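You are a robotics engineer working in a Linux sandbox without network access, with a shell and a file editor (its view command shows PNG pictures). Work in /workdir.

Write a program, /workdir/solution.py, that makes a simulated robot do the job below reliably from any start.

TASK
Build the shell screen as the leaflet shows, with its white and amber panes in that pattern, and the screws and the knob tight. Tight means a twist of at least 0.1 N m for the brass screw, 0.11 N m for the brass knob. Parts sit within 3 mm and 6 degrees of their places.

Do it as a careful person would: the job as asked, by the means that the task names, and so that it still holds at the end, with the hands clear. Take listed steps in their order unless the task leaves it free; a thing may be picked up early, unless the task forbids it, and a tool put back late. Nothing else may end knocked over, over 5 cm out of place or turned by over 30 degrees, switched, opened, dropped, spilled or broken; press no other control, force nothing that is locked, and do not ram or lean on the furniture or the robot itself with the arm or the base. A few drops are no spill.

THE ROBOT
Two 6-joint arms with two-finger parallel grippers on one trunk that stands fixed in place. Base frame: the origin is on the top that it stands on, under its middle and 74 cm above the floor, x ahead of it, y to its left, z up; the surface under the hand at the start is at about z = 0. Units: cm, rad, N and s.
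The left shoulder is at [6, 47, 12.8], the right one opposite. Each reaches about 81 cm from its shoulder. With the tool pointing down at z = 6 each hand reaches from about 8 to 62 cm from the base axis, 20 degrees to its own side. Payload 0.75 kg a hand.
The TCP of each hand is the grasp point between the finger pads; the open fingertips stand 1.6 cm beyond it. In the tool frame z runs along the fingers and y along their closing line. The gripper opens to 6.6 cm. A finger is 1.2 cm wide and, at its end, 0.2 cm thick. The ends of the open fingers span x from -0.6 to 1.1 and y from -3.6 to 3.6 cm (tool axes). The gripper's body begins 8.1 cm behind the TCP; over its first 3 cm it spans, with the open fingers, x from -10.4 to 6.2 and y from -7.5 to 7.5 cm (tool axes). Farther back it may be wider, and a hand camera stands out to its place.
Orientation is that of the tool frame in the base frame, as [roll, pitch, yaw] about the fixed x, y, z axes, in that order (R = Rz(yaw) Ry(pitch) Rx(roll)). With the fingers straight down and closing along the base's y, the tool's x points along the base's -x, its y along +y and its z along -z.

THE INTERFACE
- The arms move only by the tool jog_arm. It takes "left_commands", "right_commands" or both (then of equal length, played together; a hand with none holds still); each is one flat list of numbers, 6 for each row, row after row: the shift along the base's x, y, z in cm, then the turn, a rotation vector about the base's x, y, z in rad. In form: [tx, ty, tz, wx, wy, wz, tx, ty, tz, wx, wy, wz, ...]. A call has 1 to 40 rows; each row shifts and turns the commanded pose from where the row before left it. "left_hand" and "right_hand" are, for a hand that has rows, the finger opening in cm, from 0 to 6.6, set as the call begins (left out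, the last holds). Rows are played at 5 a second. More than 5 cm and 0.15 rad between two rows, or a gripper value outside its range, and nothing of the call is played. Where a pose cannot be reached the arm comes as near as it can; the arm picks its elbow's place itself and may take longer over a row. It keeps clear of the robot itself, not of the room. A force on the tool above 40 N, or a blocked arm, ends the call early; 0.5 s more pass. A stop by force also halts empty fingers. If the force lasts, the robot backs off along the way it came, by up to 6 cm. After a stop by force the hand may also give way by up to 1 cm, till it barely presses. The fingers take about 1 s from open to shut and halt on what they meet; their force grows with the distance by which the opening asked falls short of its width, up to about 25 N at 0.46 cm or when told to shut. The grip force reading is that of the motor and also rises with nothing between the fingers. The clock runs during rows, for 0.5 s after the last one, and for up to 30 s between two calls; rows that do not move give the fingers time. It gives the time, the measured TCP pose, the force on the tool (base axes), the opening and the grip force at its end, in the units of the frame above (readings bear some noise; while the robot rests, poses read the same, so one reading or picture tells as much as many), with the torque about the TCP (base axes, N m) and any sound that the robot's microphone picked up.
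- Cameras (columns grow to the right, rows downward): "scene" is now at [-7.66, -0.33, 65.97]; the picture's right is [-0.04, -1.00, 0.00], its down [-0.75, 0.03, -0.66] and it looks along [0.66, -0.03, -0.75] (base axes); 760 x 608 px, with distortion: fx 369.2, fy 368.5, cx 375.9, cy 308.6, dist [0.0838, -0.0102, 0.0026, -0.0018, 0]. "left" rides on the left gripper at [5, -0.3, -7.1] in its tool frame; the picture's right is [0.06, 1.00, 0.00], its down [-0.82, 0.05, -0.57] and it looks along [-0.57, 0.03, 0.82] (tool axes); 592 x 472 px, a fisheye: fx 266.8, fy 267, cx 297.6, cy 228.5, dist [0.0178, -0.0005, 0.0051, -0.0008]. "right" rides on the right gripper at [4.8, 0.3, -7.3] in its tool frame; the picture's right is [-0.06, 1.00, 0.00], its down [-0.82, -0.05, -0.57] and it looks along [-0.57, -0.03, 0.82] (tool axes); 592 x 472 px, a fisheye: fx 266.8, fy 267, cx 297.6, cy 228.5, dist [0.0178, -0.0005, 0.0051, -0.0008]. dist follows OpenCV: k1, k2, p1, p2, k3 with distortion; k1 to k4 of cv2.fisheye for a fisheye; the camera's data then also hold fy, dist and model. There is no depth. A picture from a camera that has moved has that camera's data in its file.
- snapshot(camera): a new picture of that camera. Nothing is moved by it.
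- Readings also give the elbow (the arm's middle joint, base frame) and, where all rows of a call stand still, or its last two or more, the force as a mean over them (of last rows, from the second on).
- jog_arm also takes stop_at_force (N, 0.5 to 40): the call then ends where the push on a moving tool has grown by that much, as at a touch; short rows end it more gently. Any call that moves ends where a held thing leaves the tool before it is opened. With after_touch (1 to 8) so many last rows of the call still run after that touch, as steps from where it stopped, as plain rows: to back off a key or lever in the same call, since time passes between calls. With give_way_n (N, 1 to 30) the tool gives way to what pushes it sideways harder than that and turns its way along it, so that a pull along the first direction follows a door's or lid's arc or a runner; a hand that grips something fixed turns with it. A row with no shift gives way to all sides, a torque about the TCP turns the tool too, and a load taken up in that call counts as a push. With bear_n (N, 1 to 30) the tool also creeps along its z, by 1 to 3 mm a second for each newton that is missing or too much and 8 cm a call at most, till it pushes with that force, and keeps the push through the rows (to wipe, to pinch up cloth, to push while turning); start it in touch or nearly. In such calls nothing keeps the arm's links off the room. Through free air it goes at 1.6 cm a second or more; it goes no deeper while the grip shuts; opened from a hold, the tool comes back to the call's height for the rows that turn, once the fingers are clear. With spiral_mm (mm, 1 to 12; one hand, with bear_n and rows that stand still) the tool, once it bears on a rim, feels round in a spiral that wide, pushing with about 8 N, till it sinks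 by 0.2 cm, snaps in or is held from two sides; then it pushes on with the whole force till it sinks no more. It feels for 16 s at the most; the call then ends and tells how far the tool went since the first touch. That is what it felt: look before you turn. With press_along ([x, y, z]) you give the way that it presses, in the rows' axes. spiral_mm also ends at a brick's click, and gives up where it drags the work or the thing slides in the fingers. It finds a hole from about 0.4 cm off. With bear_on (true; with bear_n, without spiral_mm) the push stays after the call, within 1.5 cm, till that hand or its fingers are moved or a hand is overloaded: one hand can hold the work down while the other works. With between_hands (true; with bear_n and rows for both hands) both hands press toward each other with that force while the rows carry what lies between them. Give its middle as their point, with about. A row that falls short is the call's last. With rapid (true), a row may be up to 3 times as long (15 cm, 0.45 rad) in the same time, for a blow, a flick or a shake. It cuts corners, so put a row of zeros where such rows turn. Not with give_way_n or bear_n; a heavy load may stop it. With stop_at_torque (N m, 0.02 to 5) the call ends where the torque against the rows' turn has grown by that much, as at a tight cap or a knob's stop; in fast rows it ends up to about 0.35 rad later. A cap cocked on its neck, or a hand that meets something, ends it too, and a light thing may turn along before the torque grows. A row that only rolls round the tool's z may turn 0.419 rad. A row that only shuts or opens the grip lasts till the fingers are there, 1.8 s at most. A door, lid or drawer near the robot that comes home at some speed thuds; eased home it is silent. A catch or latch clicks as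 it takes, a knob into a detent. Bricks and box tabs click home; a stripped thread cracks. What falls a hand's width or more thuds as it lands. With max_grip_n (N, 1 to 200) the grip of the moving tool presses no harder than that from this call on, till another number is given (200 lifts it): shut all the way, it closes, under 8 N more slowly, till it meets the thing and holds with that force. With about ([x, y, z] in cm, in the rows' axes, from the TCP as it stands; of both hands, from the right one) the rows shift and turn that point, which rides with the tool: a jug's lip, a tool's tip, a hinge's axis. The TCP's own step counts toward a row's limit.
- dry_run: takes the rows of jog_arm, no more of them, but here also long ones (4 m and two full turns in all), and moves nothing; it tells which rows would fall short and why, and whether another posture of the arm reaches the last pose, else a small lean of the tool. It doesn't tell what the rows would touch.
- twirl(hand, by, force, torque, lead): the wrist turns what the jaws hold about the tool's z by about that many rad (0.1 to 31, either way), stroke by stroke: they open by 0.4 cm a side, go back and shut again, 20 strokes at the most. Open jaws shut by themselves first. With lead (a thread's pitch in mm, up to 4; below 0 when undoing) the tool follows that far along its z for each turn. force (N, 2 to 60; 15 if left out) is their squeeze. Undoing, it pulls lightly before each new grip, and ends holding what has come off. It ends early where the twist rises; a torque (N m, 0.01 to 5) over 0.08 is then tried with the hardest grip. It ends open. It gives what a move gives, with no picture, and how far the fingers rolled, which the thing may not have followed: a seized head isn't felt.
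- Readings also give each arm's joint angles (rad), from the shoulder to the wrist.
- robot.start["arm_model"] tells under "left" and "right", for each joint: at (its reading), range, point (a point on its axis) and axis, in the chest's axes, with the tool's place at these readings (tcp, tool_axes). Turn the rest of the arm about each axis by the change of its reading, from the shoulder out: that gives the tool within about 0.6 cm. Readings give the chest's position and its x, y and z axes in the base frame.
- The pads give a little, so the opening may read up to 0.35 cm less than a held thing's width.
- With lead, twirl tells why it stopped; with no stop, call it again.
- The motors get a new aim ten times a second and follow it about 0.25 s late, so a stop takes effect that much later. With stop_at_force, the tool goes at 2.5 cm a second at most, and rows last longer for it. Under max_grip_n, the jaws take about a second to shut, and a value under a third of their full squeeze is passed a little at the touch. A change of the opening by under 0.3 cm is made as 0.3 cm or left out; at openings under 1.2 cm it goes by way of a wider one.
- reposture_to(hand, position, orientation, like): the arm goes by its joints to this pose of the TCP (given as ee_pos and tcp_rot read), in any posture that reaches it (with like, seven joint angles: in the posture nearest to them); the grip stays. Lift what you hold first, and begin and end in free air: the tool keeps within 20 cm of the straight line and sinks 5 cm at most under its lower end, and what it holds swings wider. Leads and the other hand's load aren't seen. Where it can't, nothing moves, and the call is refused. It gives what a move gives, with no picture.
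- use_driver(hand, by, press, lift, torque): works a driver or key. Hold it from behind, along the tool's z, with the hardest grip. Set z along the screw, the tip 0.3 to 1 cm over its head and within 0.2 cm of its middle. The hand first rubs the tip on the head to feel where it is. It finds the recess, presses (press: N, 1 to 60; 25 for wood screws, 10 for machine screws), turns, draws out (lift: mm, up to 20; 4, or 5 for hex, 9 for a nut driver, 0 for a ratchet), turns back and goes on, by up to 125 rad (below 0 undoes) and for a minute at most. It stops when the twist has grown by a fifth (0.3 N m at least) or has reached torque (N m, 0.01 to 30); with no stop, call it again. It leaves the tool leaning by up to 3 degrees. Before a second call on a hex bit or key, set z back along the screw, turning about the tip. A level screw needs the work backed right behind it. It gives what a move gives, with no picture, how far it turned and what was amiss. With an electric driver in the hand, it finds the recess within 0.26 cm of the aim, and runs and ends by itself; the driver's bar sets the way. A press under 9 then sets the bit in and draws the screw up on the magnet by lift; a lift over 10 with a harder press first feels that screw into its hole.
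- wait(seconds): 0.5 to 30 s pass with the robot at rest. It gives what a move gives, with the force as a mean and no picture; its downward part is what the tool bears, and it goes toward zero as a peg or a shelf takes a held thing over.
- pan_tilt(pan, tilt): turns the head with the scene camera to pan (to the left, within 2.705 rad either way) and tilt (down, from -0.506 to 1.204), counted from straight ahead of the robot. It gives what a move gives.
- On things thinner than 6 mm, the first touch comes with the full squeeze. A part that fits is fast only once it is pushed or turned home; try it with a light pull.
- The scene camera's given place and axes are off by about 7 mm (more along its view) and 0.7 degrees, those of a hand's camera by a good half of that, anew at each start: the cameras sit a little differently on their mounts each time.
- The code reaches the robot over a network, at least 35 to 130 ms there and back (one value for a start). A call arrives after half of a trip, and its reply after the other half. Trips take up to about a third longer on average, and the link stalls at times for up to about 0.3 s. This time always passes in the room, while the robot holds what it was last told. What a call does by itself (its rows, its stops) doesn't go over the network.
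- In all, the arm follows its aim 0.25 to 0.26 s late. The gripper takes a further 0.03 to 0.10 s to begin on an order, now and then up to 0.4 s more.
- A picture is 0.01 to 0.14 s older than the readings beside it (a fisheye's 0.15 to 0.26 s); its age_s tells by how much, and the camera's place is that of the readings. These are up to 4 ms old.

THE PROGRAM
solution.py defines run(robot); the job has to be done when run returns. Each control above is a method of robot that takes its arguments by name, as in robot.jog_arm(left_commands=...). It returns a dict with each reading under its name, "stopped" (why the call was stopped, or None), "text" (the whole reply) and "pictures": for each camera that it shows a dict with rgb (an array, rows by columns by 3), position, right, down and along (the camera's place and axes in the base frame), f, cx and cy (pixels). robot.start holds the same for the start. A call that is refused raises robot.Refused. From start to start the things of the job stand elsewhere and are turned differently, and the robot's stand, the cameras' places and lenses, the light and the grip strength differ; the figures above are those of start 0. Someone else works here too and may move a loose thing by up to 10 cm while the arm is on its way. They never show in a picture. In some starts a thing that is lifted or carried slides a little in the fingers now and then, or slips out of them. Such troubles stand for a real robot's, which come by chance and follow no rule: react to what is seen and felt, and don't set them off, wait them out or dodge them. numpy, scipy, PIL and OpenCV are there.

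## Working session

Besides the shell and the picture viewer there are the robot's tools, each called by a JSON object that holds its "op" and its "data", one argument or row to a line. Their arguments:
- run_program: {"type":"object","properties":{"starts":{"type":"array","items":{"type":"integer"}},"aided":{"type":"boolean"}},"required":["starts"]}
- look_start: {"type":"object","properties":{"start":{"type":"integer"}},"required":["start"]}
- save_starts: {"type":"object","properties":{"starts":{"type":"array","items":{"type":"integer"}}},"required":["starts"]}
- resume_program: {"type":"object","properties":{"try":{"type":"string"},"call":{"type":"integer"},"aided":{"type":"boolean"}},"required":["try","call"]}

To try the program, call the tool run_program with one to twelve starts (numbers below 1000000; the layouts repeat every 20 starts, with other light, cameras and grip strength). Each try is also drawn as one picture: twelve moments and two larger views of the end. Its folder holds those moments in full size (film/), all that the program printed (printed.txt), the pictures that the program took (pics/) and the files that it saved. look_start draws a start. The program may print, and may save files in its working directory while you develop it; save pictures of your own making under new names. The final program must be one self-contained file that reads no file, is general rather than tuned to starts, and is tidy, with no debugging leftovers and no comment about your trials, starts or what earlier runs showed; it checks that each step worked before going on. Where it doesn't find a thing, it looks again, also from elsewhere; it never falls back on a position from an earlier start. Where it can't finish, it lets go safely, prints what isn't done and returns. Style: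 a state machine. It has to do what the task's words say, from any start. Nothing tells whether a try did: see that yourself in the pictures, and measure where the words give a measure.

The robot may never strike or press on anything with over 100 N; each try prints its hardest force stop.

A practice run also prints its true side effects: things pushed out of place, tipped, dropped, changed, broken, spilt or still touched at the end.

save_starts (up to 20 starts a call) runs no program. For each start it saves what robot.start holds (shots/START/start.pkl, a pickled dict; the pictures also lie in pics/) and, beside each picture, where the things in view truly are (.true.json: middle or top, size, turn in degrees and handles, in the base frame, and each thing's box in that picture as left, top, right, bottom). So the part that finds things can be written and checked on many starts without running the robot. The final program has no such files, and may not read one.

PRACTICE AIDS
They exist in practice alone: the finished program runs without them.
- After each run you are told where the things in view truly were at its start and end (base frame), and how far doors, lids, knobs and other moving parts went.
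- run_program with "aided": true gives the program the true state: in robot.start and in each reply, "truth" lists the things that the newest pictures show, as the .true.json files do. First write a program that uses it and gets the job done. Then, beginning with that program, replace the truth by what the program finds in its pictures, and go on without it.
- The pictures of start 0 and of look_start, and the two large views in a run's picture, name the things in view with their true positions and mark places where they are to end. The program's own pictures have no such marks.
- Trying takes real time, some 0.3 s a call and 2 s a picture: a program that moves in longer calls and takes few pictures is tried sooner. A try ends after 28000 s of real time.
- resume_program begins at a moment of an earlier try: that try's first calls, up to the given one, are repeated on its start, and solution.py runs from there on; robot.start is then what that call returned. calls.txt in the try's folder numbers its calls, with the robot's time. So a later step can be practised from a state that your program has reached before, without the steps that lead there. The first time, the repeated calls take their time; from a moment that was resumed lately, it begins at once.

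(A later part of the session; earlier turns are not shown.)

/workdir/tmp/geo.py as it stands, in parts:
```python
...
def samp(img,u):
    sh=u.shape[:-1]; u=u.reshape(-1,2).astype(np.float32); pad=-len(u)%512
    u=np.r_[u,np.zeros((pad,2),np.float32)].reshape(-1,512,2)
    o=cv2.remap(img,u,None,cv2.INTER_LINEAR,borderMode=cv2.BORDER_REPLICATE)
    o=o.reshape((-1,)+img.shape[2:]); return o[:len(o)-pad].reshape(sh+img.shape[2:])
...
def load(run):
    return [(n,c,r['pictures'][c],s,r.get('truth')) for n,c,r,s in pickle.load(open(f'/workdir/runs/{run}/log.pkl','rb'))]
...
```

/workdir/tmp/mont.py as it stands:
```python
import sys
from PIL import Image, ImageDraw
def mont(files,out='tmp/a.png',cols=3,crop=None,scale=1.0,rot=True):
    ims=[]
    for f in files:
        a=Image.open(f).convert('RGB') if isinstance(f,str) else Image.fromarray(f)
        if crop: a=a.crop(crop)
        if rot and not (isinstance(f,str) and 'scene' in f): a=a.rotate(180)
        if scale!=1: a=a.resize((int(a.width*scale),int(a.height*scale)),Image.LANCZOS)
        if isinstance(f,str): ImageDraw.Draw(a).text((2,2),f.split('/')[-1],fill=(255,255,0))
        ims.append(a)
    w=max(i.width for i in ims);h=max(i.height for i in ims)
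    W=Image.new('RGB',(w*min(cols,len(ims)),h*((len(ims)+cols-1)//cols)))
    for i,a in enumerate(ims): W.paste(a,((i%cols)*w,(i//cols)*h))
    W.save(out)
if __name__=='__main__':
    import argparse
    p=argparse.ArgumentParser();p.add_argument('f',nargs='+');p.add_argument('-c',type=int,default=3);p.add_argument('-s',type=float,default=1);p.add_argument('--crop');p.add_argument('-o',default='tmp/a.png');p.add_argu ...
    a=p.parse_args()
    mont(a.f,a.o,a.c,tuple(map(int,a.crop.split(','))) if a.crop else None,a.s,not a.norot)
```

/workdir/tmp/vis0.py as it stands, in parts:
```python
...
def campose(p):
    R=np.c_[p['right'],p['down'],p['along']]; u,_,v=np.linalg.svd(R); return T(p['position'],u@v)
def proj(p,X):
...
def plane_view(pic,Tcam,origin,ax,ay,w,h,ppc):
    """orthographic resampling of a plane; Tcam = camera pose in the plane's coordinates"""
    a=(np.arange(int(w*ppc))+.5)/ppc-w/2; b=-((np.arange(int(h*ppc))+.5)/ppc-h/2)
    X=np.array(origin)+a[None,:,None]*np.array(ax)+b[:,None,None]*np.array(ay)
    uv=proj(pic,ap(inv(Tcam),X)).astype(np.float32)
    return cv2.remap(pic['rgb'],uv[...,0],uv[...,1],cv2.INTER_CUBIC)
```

View /workdir/tmp/a.png

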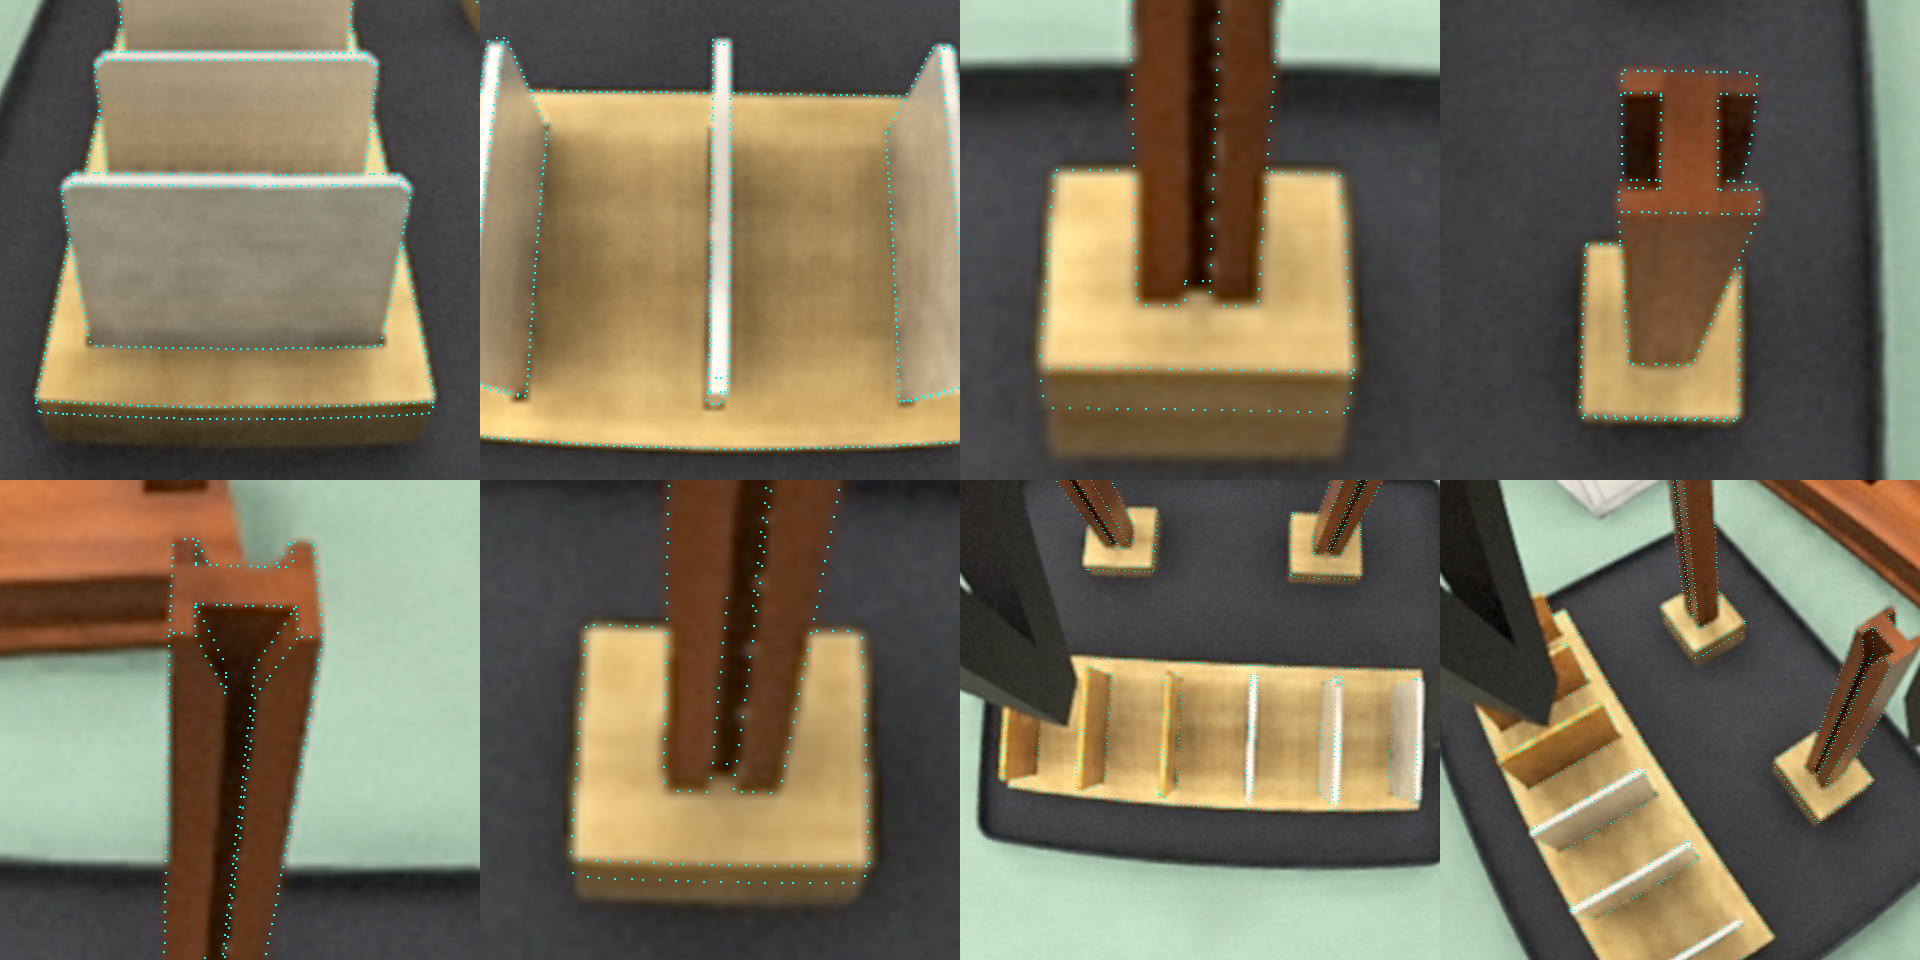

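```bash
cd /workdir/tmp
cat > col.py <<'E'
from geo import *
import json
np.set_printoptions(precision=2,suppress=True,linewidth=200)
rows=[]
for k in range(20):
    s=pickle.load(open(f'../shots/{k}/start.pkl','rb')); tr=json.load(open(f'../shots/{k}/pics/000_scene.true.json'))['things']
    p=s['pictures']['scene']
    rows.append(cv2.resize(plane_view(p,campose(p),(30,0,1.5),(0,-1,0),(1,0,0),96,48,5),(480,240)))
    g=lambda n:[t for t in tr if t['name']==n]
    f=g('screen frame')[0]; r=g('top rail')[0]; po=g('grooved post')
    print(k,'frame',f['centre'][:2],f['yaw'],'rail',r['centre'][:2],r['yaw'],'posts',[t['centre'][:2] for t in po],'knob',[t['centre'][:2] for t in g('brass knob')],'scr',[t['centre'][:2] for t in g('brass screw')], 'bars',[t['centre'][:2] for t in g('cross bar')])
cv2.imwrite('a.png',np.vstack([np.hstack(rows[i:i+4]) for i in range(0,20,4)])[...,::-1])
E
python3 col.py
```

```text
0 frame [34.3, 2.7] -4.0 rail [34.0, -21.7] -8.0 posts [[26.2, 21.9], [38.0, 19.8]] knob [[42.0, -29.6]] scr [[41.7, -35.8], [41.3, -39.3]] bars [[35.1, -28.7], [30.3, -28.1], [25.6, -27.4]]
1 frame [34.3, 2.0] -22.0 rail [34.7, -20.6] -8.0 posts [[26.7, 20.4], [38.7, 19.4]] knob [[42.6, -28.7]] scr [[42.2, -34.9], [41.7, -38.3]] bars [[35.7, -27.7], [31.0, -27.0], [26.2, -26.3]]
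2 frame [34.7, 3.8] -155.0 rail [33.9, -14.6] -4.0 posts [[26.4, 23.9], [38.2, 21.9]] knob [[42.3, -22.1]] scr [[42.3, -28.3], [42.1, -31.8]] bars [[35.3, -21.6], [30.5, -21.2], [25.8, -20.8]]
3 frame [32.9, -2.7] 91.0 rail [33.1, -22.6] -4.0 posts [[26.9, 18.9], [38.9, 19.6]] knob [[41.6, -30.0]] scr [[41.6, -36.2], [41.4, -39.7]] bars [[34.6, -29.5], [29.8, -29.2], [25.0, -28.8]]
4 frame [33.6, -1.0] 93.0 rail [32.4, -25.9] 4.0 posts [[27.7, 20.5], [39.7, 20.2]] knob [[41.9, -32.0]] scr [[42.9, -38.1], [43.2, -41.6]] bars [[34.9, -32.5], [30.2, -32.9], [25.4, -33.2]]
5 frame [33.2, 1.3] 2.0 rail [34.3, -17.8] -3.0 posts [[27.8, 16.8], [39.8, 17.4]] knob [[42.9, -25.1]] scr [[43.1, -31.3], [42.9, -34.8]] bars [[36.0, -24.7], [31.2, -24.5], [26.4, -24.2]]
6 frame [29.4, -2.1] -46.0 rail [32.7, -23.4] 1.0 posts [[27.0, 20.5], [39.0, 20.5]] knob [[41.8, -30.0]] scr [[42.4, -36.2], [42.5, -39.7]] bars [[34.8, -30.1], [30.0, -30.2], [25.2, -30.3]]
7 frame [41.2, -2.1] 105.0 rail [32.8, -24.0] 3.0 posts [[27.7, 20.5], [39.7, 20.4]] knob [[42.2, -30.3]] scr [[43.0, -36.5], [43.2, -40.0]] bars [[35.2, -30.7], [30.4, -30.9], [25.6, -31.2]]
8 frame [38.3, -0.4] 124.0 rail [32.8, -20.9] 4.0 posts [[25.4, 21.3], [37.4, 20.5]] knob [[42.3, -27.1]] scr [[43.2, -33.2], [43.5, -36.7]] bars [[35.3, -27.6], [30.5, -27.9], [25.7, -28.3]]
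9 frame [37.0, -6.8] 56.0 rail [33.1, -28.0] -2.0 posts [[26.3, 14.8], [38.3, 14.7]] knob [[41.9, -35.0]] scr [[42.3, -41.3], [42.2, -44.8]] bars [[34.9, -34.9], [30.1, -34.7], [25.3, -34.6]]
10 frame [32.9, -3.3] 178.0 rail [34.9, -22.4] -5.0 posts [[25.6, 20.4], [37.4, 18.3]] knob [[43.2, -30.0]] scr [[43.2, -36.2], [42.9, -39.7]] bars [[36.3, -29.4], [31.5, -28.9], [26.7, -28.5]]
11 frame [35.5, 2.2] -20.0 rail [33.5, -26.6] -3.0 posts [[27.8, 20.5], [39.8, 20.0]] knob [[42.1, -33.9]] scr [[42.2, -40.1], [42.0, -43.6]] bars [[35.1, -33.5], [30.3, -33.2], [25.5, -32.9]]
12 frame [32.5, -2.8] 61.0 rail [33.6, -24.7] -10.0 posts [[28.8, 18.8], [40.8, 19.3]] knob [[41.2, -33.0]] scr [[40.6, -39.1], [40.0, -42.6]] bars [[34.3, -31.7], [29.6, -30.8], [24.9, -30.0]]
13 frame [29.8, -5.3] 168.0 rail [32.1, -24.5] 5.0 posts [[26.6, 18.4], [38.6, 19.0]] knob [[41.7, -30.5]] scr [[42.7, -36.6], [43.0, -40.1]] bars [[34.7, -31.1], [29.9, -31.5], [25.1, -32.0]]
14 frame [36.0, 1.8] -172.0 rail [33.7, -16.8] -8.0 posts [[25.5, 25.4], [37.5, 24.9]] knob [[41.7, -24.7]] scr [[41.3, -31.0], [40.8, -34.4]] bars [[34.7, -23.8], [30.0, -23.1], [25.2, -22.4]]
15 frame [30.6, -4.6] 153.0 rail [33.6, -25.4] -2.0 posts [[23.4, 21.0], [35.2, 18.5]] knob [[42.3, -32.6]] scr [[42.6, -38.8], [42.4, -42.3]] bars [[35.3, -32.3], [30.5, -32.1], [25.7, -31.9]]
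16 frame [30.6, -2.3] 47.0 rail [32.8, -21.3] -2.0 posts [[28.1, 18.8], [40.0, 20.1]] knob [[41.6, -28.4]] scr [[41.9, -34.6], [41.8, -38.1]] bars [[34.6, -28.2], [29.8, -28.0], [25.0, -27.9]]
17 frame [33.5, -5.8] -176.0 rail [34.3, -23.4] -12.0 posts [[25.6, 19.7], [37.6, 18.7]] knob [[41.7, -31.9]] scr [[40.9, -38.1], [40.2, -41.5]] bars [[34.9, -30.4], [30.2, -29.4], [25.5, -28.4]]
18 frame [30.3, -0.3] 29.0 rail [34.3, -19.5] -11.0 posts [[26.0, 19.1], [38.0, 19.0]] knob [[41.8, -27.9]] scr [[41.2, -34.0], [40.5, -37.5]] bars [[35.0, -26.5], [30.3, -25.6], [25.5, -24.7]]
19 frame [35.5, -7.0] -21.0 rail [34.2, -25.3] -5.0 posts [[23.8, 21.3], [35.7, 19.2]] knob [[42.5, -32.8]] scr [[42.5, -39.1], [42.2, -42.5]] bars [[35.6, -32.2], [30.8, -31.8], [26.0, -31.4]]
```

View /workdir/tmp/a.png

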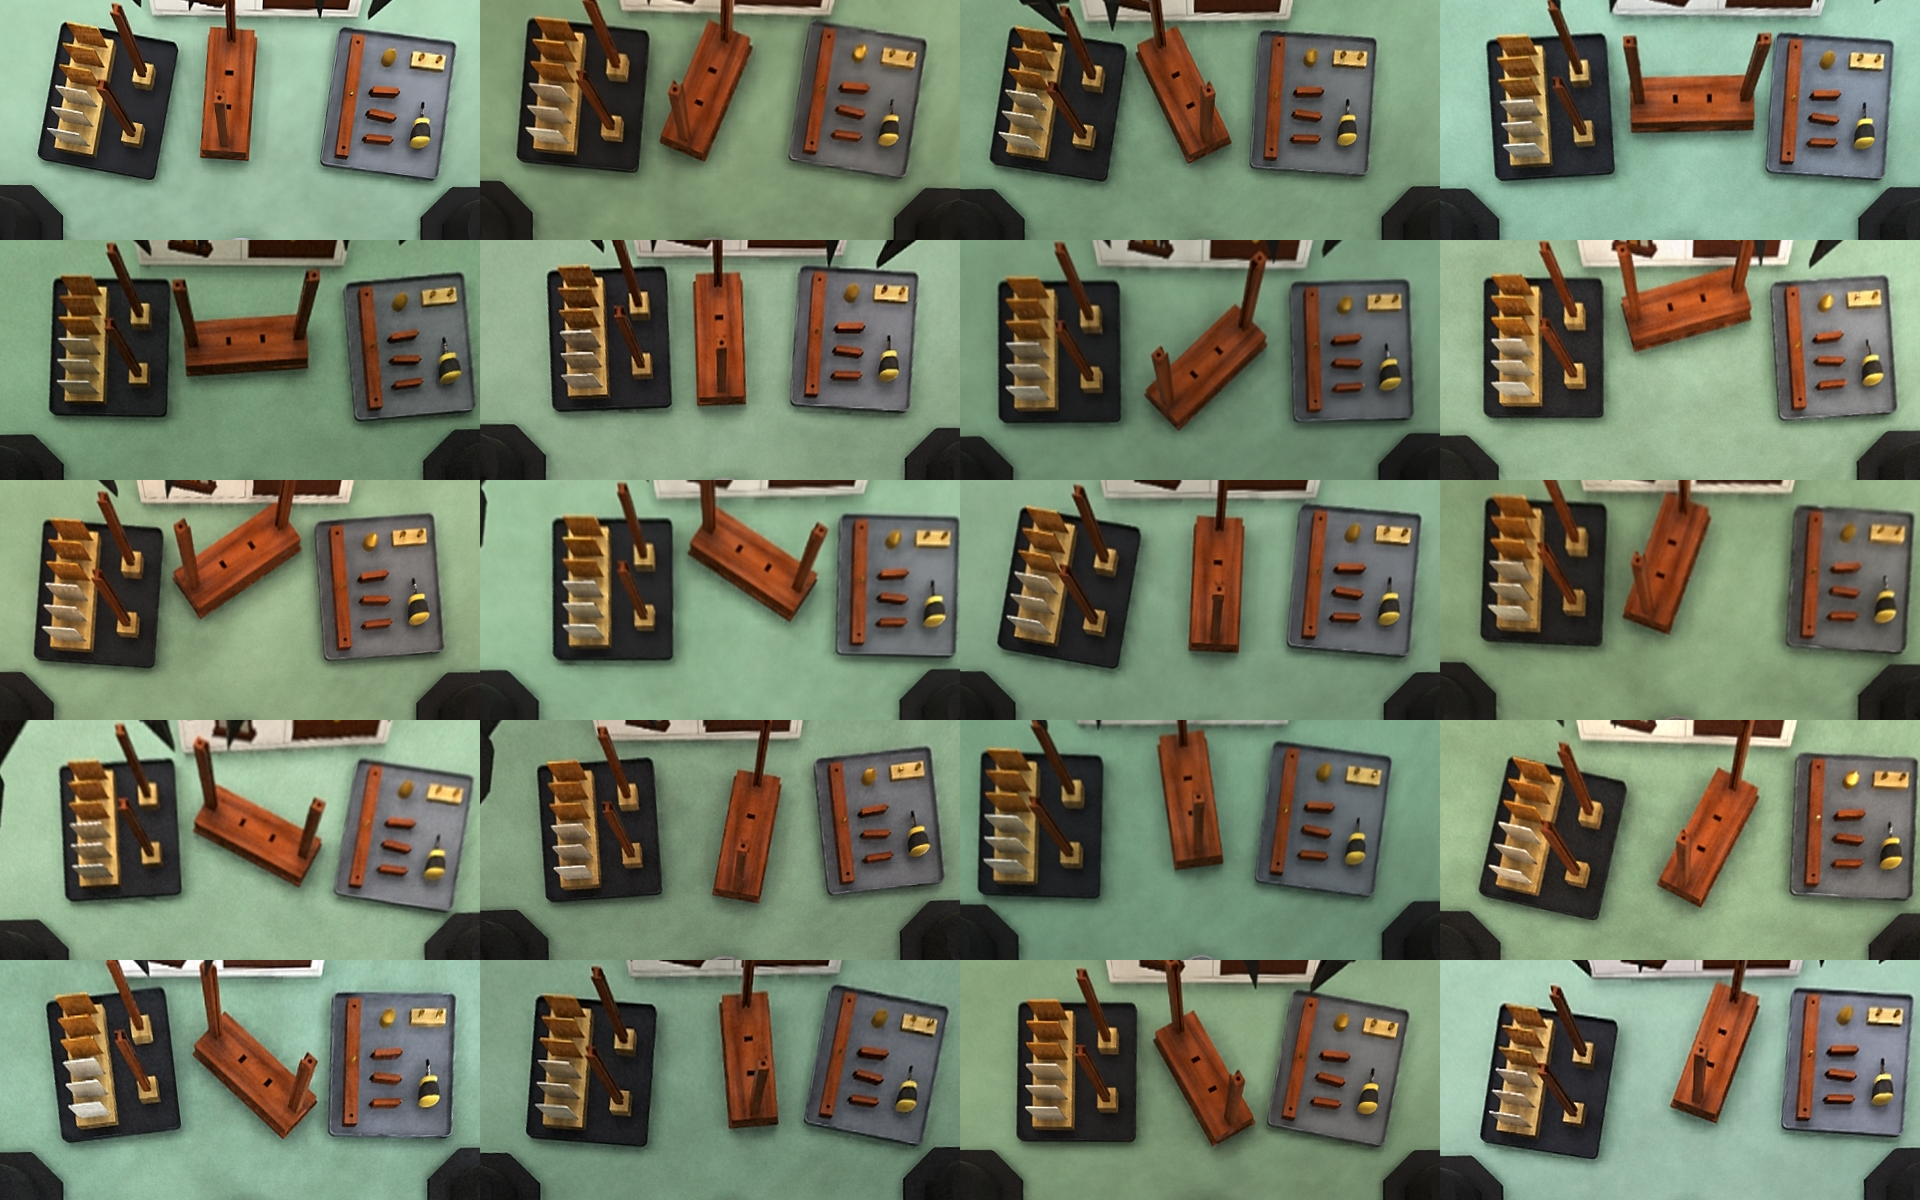

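```bash
cd /workdir/tmp; cat > col2.py <<'E'
from geo import *
import json
np.set_printoptions(precision=2,suppress=True,linewidth=220)
def table(rgb):
    c=rgb[::3,::3].reshape(-1,3).astype(float); k=(c[:,1]>1.06*c[:,0])&(c[:,1]>1.0*c[:,2])&(c[:,1]>70)&(c[:,1]<1.7*c[:,0])
    return np.median(c[k],0),k.mean()
for k in range(20):
    s=pickle.load(open(f'../shots/{k}/start.pkl','rb')); tr=json.load(open(f'../shots/{k}/pics/000_scene.true.json'))['things']
    p=s['pictures']['scene']; C=inv(campose(p))
    g=lambda n:[t for t in tr if t['name']==n]
    def at(t,d):
        X=ap(T(np.r_[t['centre'][:2],0],rz(t['yaw'])),np.array(d,float)); u=proj(p,ap(C,X)); return samp(p['rgb'],u[None])[0].astype(float)
    f=g('screen frame')[0]; r=g('top rail')[0]
    tb,fr=table(p['rgb']); n=lambda c:(c/tb*[140,180,145]).round().astype(int)
    print(k,tb,table(s['pictures']['left']['rgb'])[0],table(s['pictures']['right']['rgb'])[0],'| wood',n(at(f,[0,2,3])),'grey',n(at(r,[-11,-10,.4])),'black',n(at(g('grooved post')[0],[0,-4,.4])),'knob',n(at(g('brass knob')[0],[0,0,1.5])),'white',n(at(g('white pane')[0],[0,0,4.])),'amber',n(at(g('amber pane')[0],[0,0,5.])))
for l in pickle.load(open('../runs/005_start0/log.pkl','rb'))[20:]:
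    print(l[0],l[1],table(l[2]['pictures'][l[1]]['rgb']))
E
python3 col2.py
```

```text
0 [149. 182. 156.] [160. 193. 164.] [160. 199. 174.] | wood [179  97  50] grey [123 135 134] black [39 41 40] knob [124  91  27] white [112  95  58] amber [116  73  30]
1 [125. 148. 112.] [141. 168. 131.] [122. 154. 124.] | wood [157  71  25] grey [130 137 141] black [35 35 35] knob [150 118  53] white [144 117  66] amber [84 49 10]
2 [120. 151. 120.] [116. 143. 113.] [125. 155. 121.] | wood [156  76  33] grey [128 136 140] black [36 37 37] knob [210 159  57] white [146 132 100] amber [118  72  23]
3 [144. 187. 163.] [140. 173. 148.] [152. 196. 172.] | wood [150  72  33] grey [125 133 136] black [32 33 33] knob [125  90  25] white [125 119  96] amber [110  67  24]
4 [110. 141. 108.] [141. 175. 138.] [132. 167. 130.] | wood [158  75  32] grey [116 124 129] black [29 29 32] knob [145 102  23] white [113 106  85] amber [230 165  86]
5 [137. 163. 133.] [170. 200. 164.] [135. 157. 126.] | wood [153  75  37] grey [120 128 130] black [38 39 41] knob [84 64 31] white [108  96  65] amber [88 54 19]
6 [107. 136. 109.] [119. 148. 115.] [117. 143. 112.] | wood [139  65  29] grey [116 123 126] black [26 28 28] knob [183 142  56] white [187 184 161] amber [198 132  59]
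7 [156. 184. 149.] [170. 200. 157.] [166. 201. 163.] | wood [166  83  33] grey [121 133 131] black [30 29 27] knob [197 181  86] white [177 179 156] amber [188 158  86]
8 [139. 162. 125.] [136. 162. 128.] [138. 159. 122.] | wood [157  71  31] grey [115 122 124] black [34 34 36] knob [244 210  90] white [154 148 118] amber [153  91  21]
9 [138. 173. 138.] [147. 183. 146.] [130. 165. 135.] | wood [151  71  32] grey [111 118 121] black [34 36 37] knob [176 133  49] white [142 134 110] amber [99 54 12]
10 [118. 147. 119.] [113. 135. 107.] [134. 154. 122.] | wood [155  71  29] grey [125 132 136] black [33 34 33] knob [131  93  26] white [147 136 106] amber [141  89  35]
11 [131. 155. 116.] [121. 146. 111.] [128.  152.  111.5] | wood [153  69  25] grey [120 129 131] black [35 37 36] knob [123 102  58] white [113  92  52] amber [81 46 11]
12 [145. 176. 142.] [144. 179. 149.] [156. 194. 163.] | wood [169  80  35] grey [118 125 127] black [34 29 22] knob [155 122  58] white [154 126  69] amber [99 58 21]
13 [121. 144. 115.] [123. 152. 122.] [102. 119.  92.] | wood [143  65  28] grey [116 124 127] black [34 35 35] knob [123  98  49] white [182 175 146] amber [147  91  26]
14 [109. 143. 117.] [115. 145. 114.] [105. 135. 109.] | wood [116  53  22] grey [113 120 123] black [37 39 40] knob [77 65 42] white [108  88  53] amber [86 49 11]
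15 [146. 172. 131.] [110. 139. 110.] [137. 171. 137.] | wood [171  80  33] grey [110 118 120] black [37 38 39] knob [97 94 87] white [199 192 157] amber [130  81  30]
16 [141. 179. 154.] [155. 189. 158.] [166. 202. 176.] | wood [135  67  34] grey [116 126 127] black [38 36 38] knob [87 64 20] white [208 208 185] amber [157  94  24]
17 [112. 141. 117.] [153. 198. 170.] [131. 166. 139.] | wood [149  65  26] grey [114 124 126] black [32 32 35] knob [108  75  19] white [139 138 107] amber [124  73  20]
18 [119. 144. 111.] [140. 170. 132.] [114. 149. 118.] | wood [133  64  31] grey [128 135 140] black [33 34 33] knob [154 109  27] white [168 159 133] amber [147  91  29]
19 [149. 180. 161.] [178. 214. 188.] [171. 218. 195.] | wood [156  78  35] grey [119 128 130] black [29 30 30] knob [116  85  23] white [215 210 165] amber [206 166  84]
j12 left (array([152., 185., 156.]), np.float64(0.2736222989387546))
j13 left (array([162., 197., 167.]), np.float64(0.2821250479478328))
f_side_hi right (array([154., 191., 167.]), np.float64(0.27896049098580744))
f_side right (array([171., 211., 185.]), np.float64(0.24472573839662448))
f_low right (array([149., 187., 163.]), np.float64(0.31808592251630224))
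f_diag right (array([179., 222., 195.]), np.float64(0.3142820611175042))
x right (array([158., 197., 172.]), np.float64(0.3185014704002046))
e_top right (array([171., 212., 186.]), np.float64(0.2670694284618335))
e_in right (array([163., 203., 178.]), np.float64(0.28835826620636745))
x right (array([160., 199., 175.]), np.float64(0.3182137834036568))
f_mort right (array([141., 176., 154.]), np.float64(0.4076524741081703))
r_top right (array([170., 211., 186.]), np.float64(0.3348996292034267))
r_side right (array([162., 200., 175.]), np.float64(0.21087456846950517))
r_end right (array([122., 156., 132.]), np.float64(0.373801304181051))
b_top right (array([189., 235., 206.]), np.float64(0.3169032093082726))
b_near right (array([182., 225., 198.]), np.float64(0.15014064697609))
s_top right (array([172., 214., 188.]), np.float64(0.32578954097941437))
scene scene (array([156., 191., 164.]), np.float64(0.3094914859780458))
```

```bash
cd /workdir; ls runs/005_start0 runs/005_start0/film; python3 tmp/mont.py runs/005_start0/film/$(ls runs/005_start0/film | sed -n 2p) runs/005_start0/film/$(ls runs/005_start0/film | sed -n 5p) -c 2 --norot
```

```text
runs/005_start0:
calls.txt
film
film.png
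log.pkl
pics
printed.txt
solution.py
steps.pkl

runs/005_start0/film:
00_0s.png
01_23s.png
02_40s.png
03_52s.png
04_71s.png
05_89s.png
06_108s.png
07_127s.png
08_150s.png
09_167s.png
10_199s.png
11_211s.png
```

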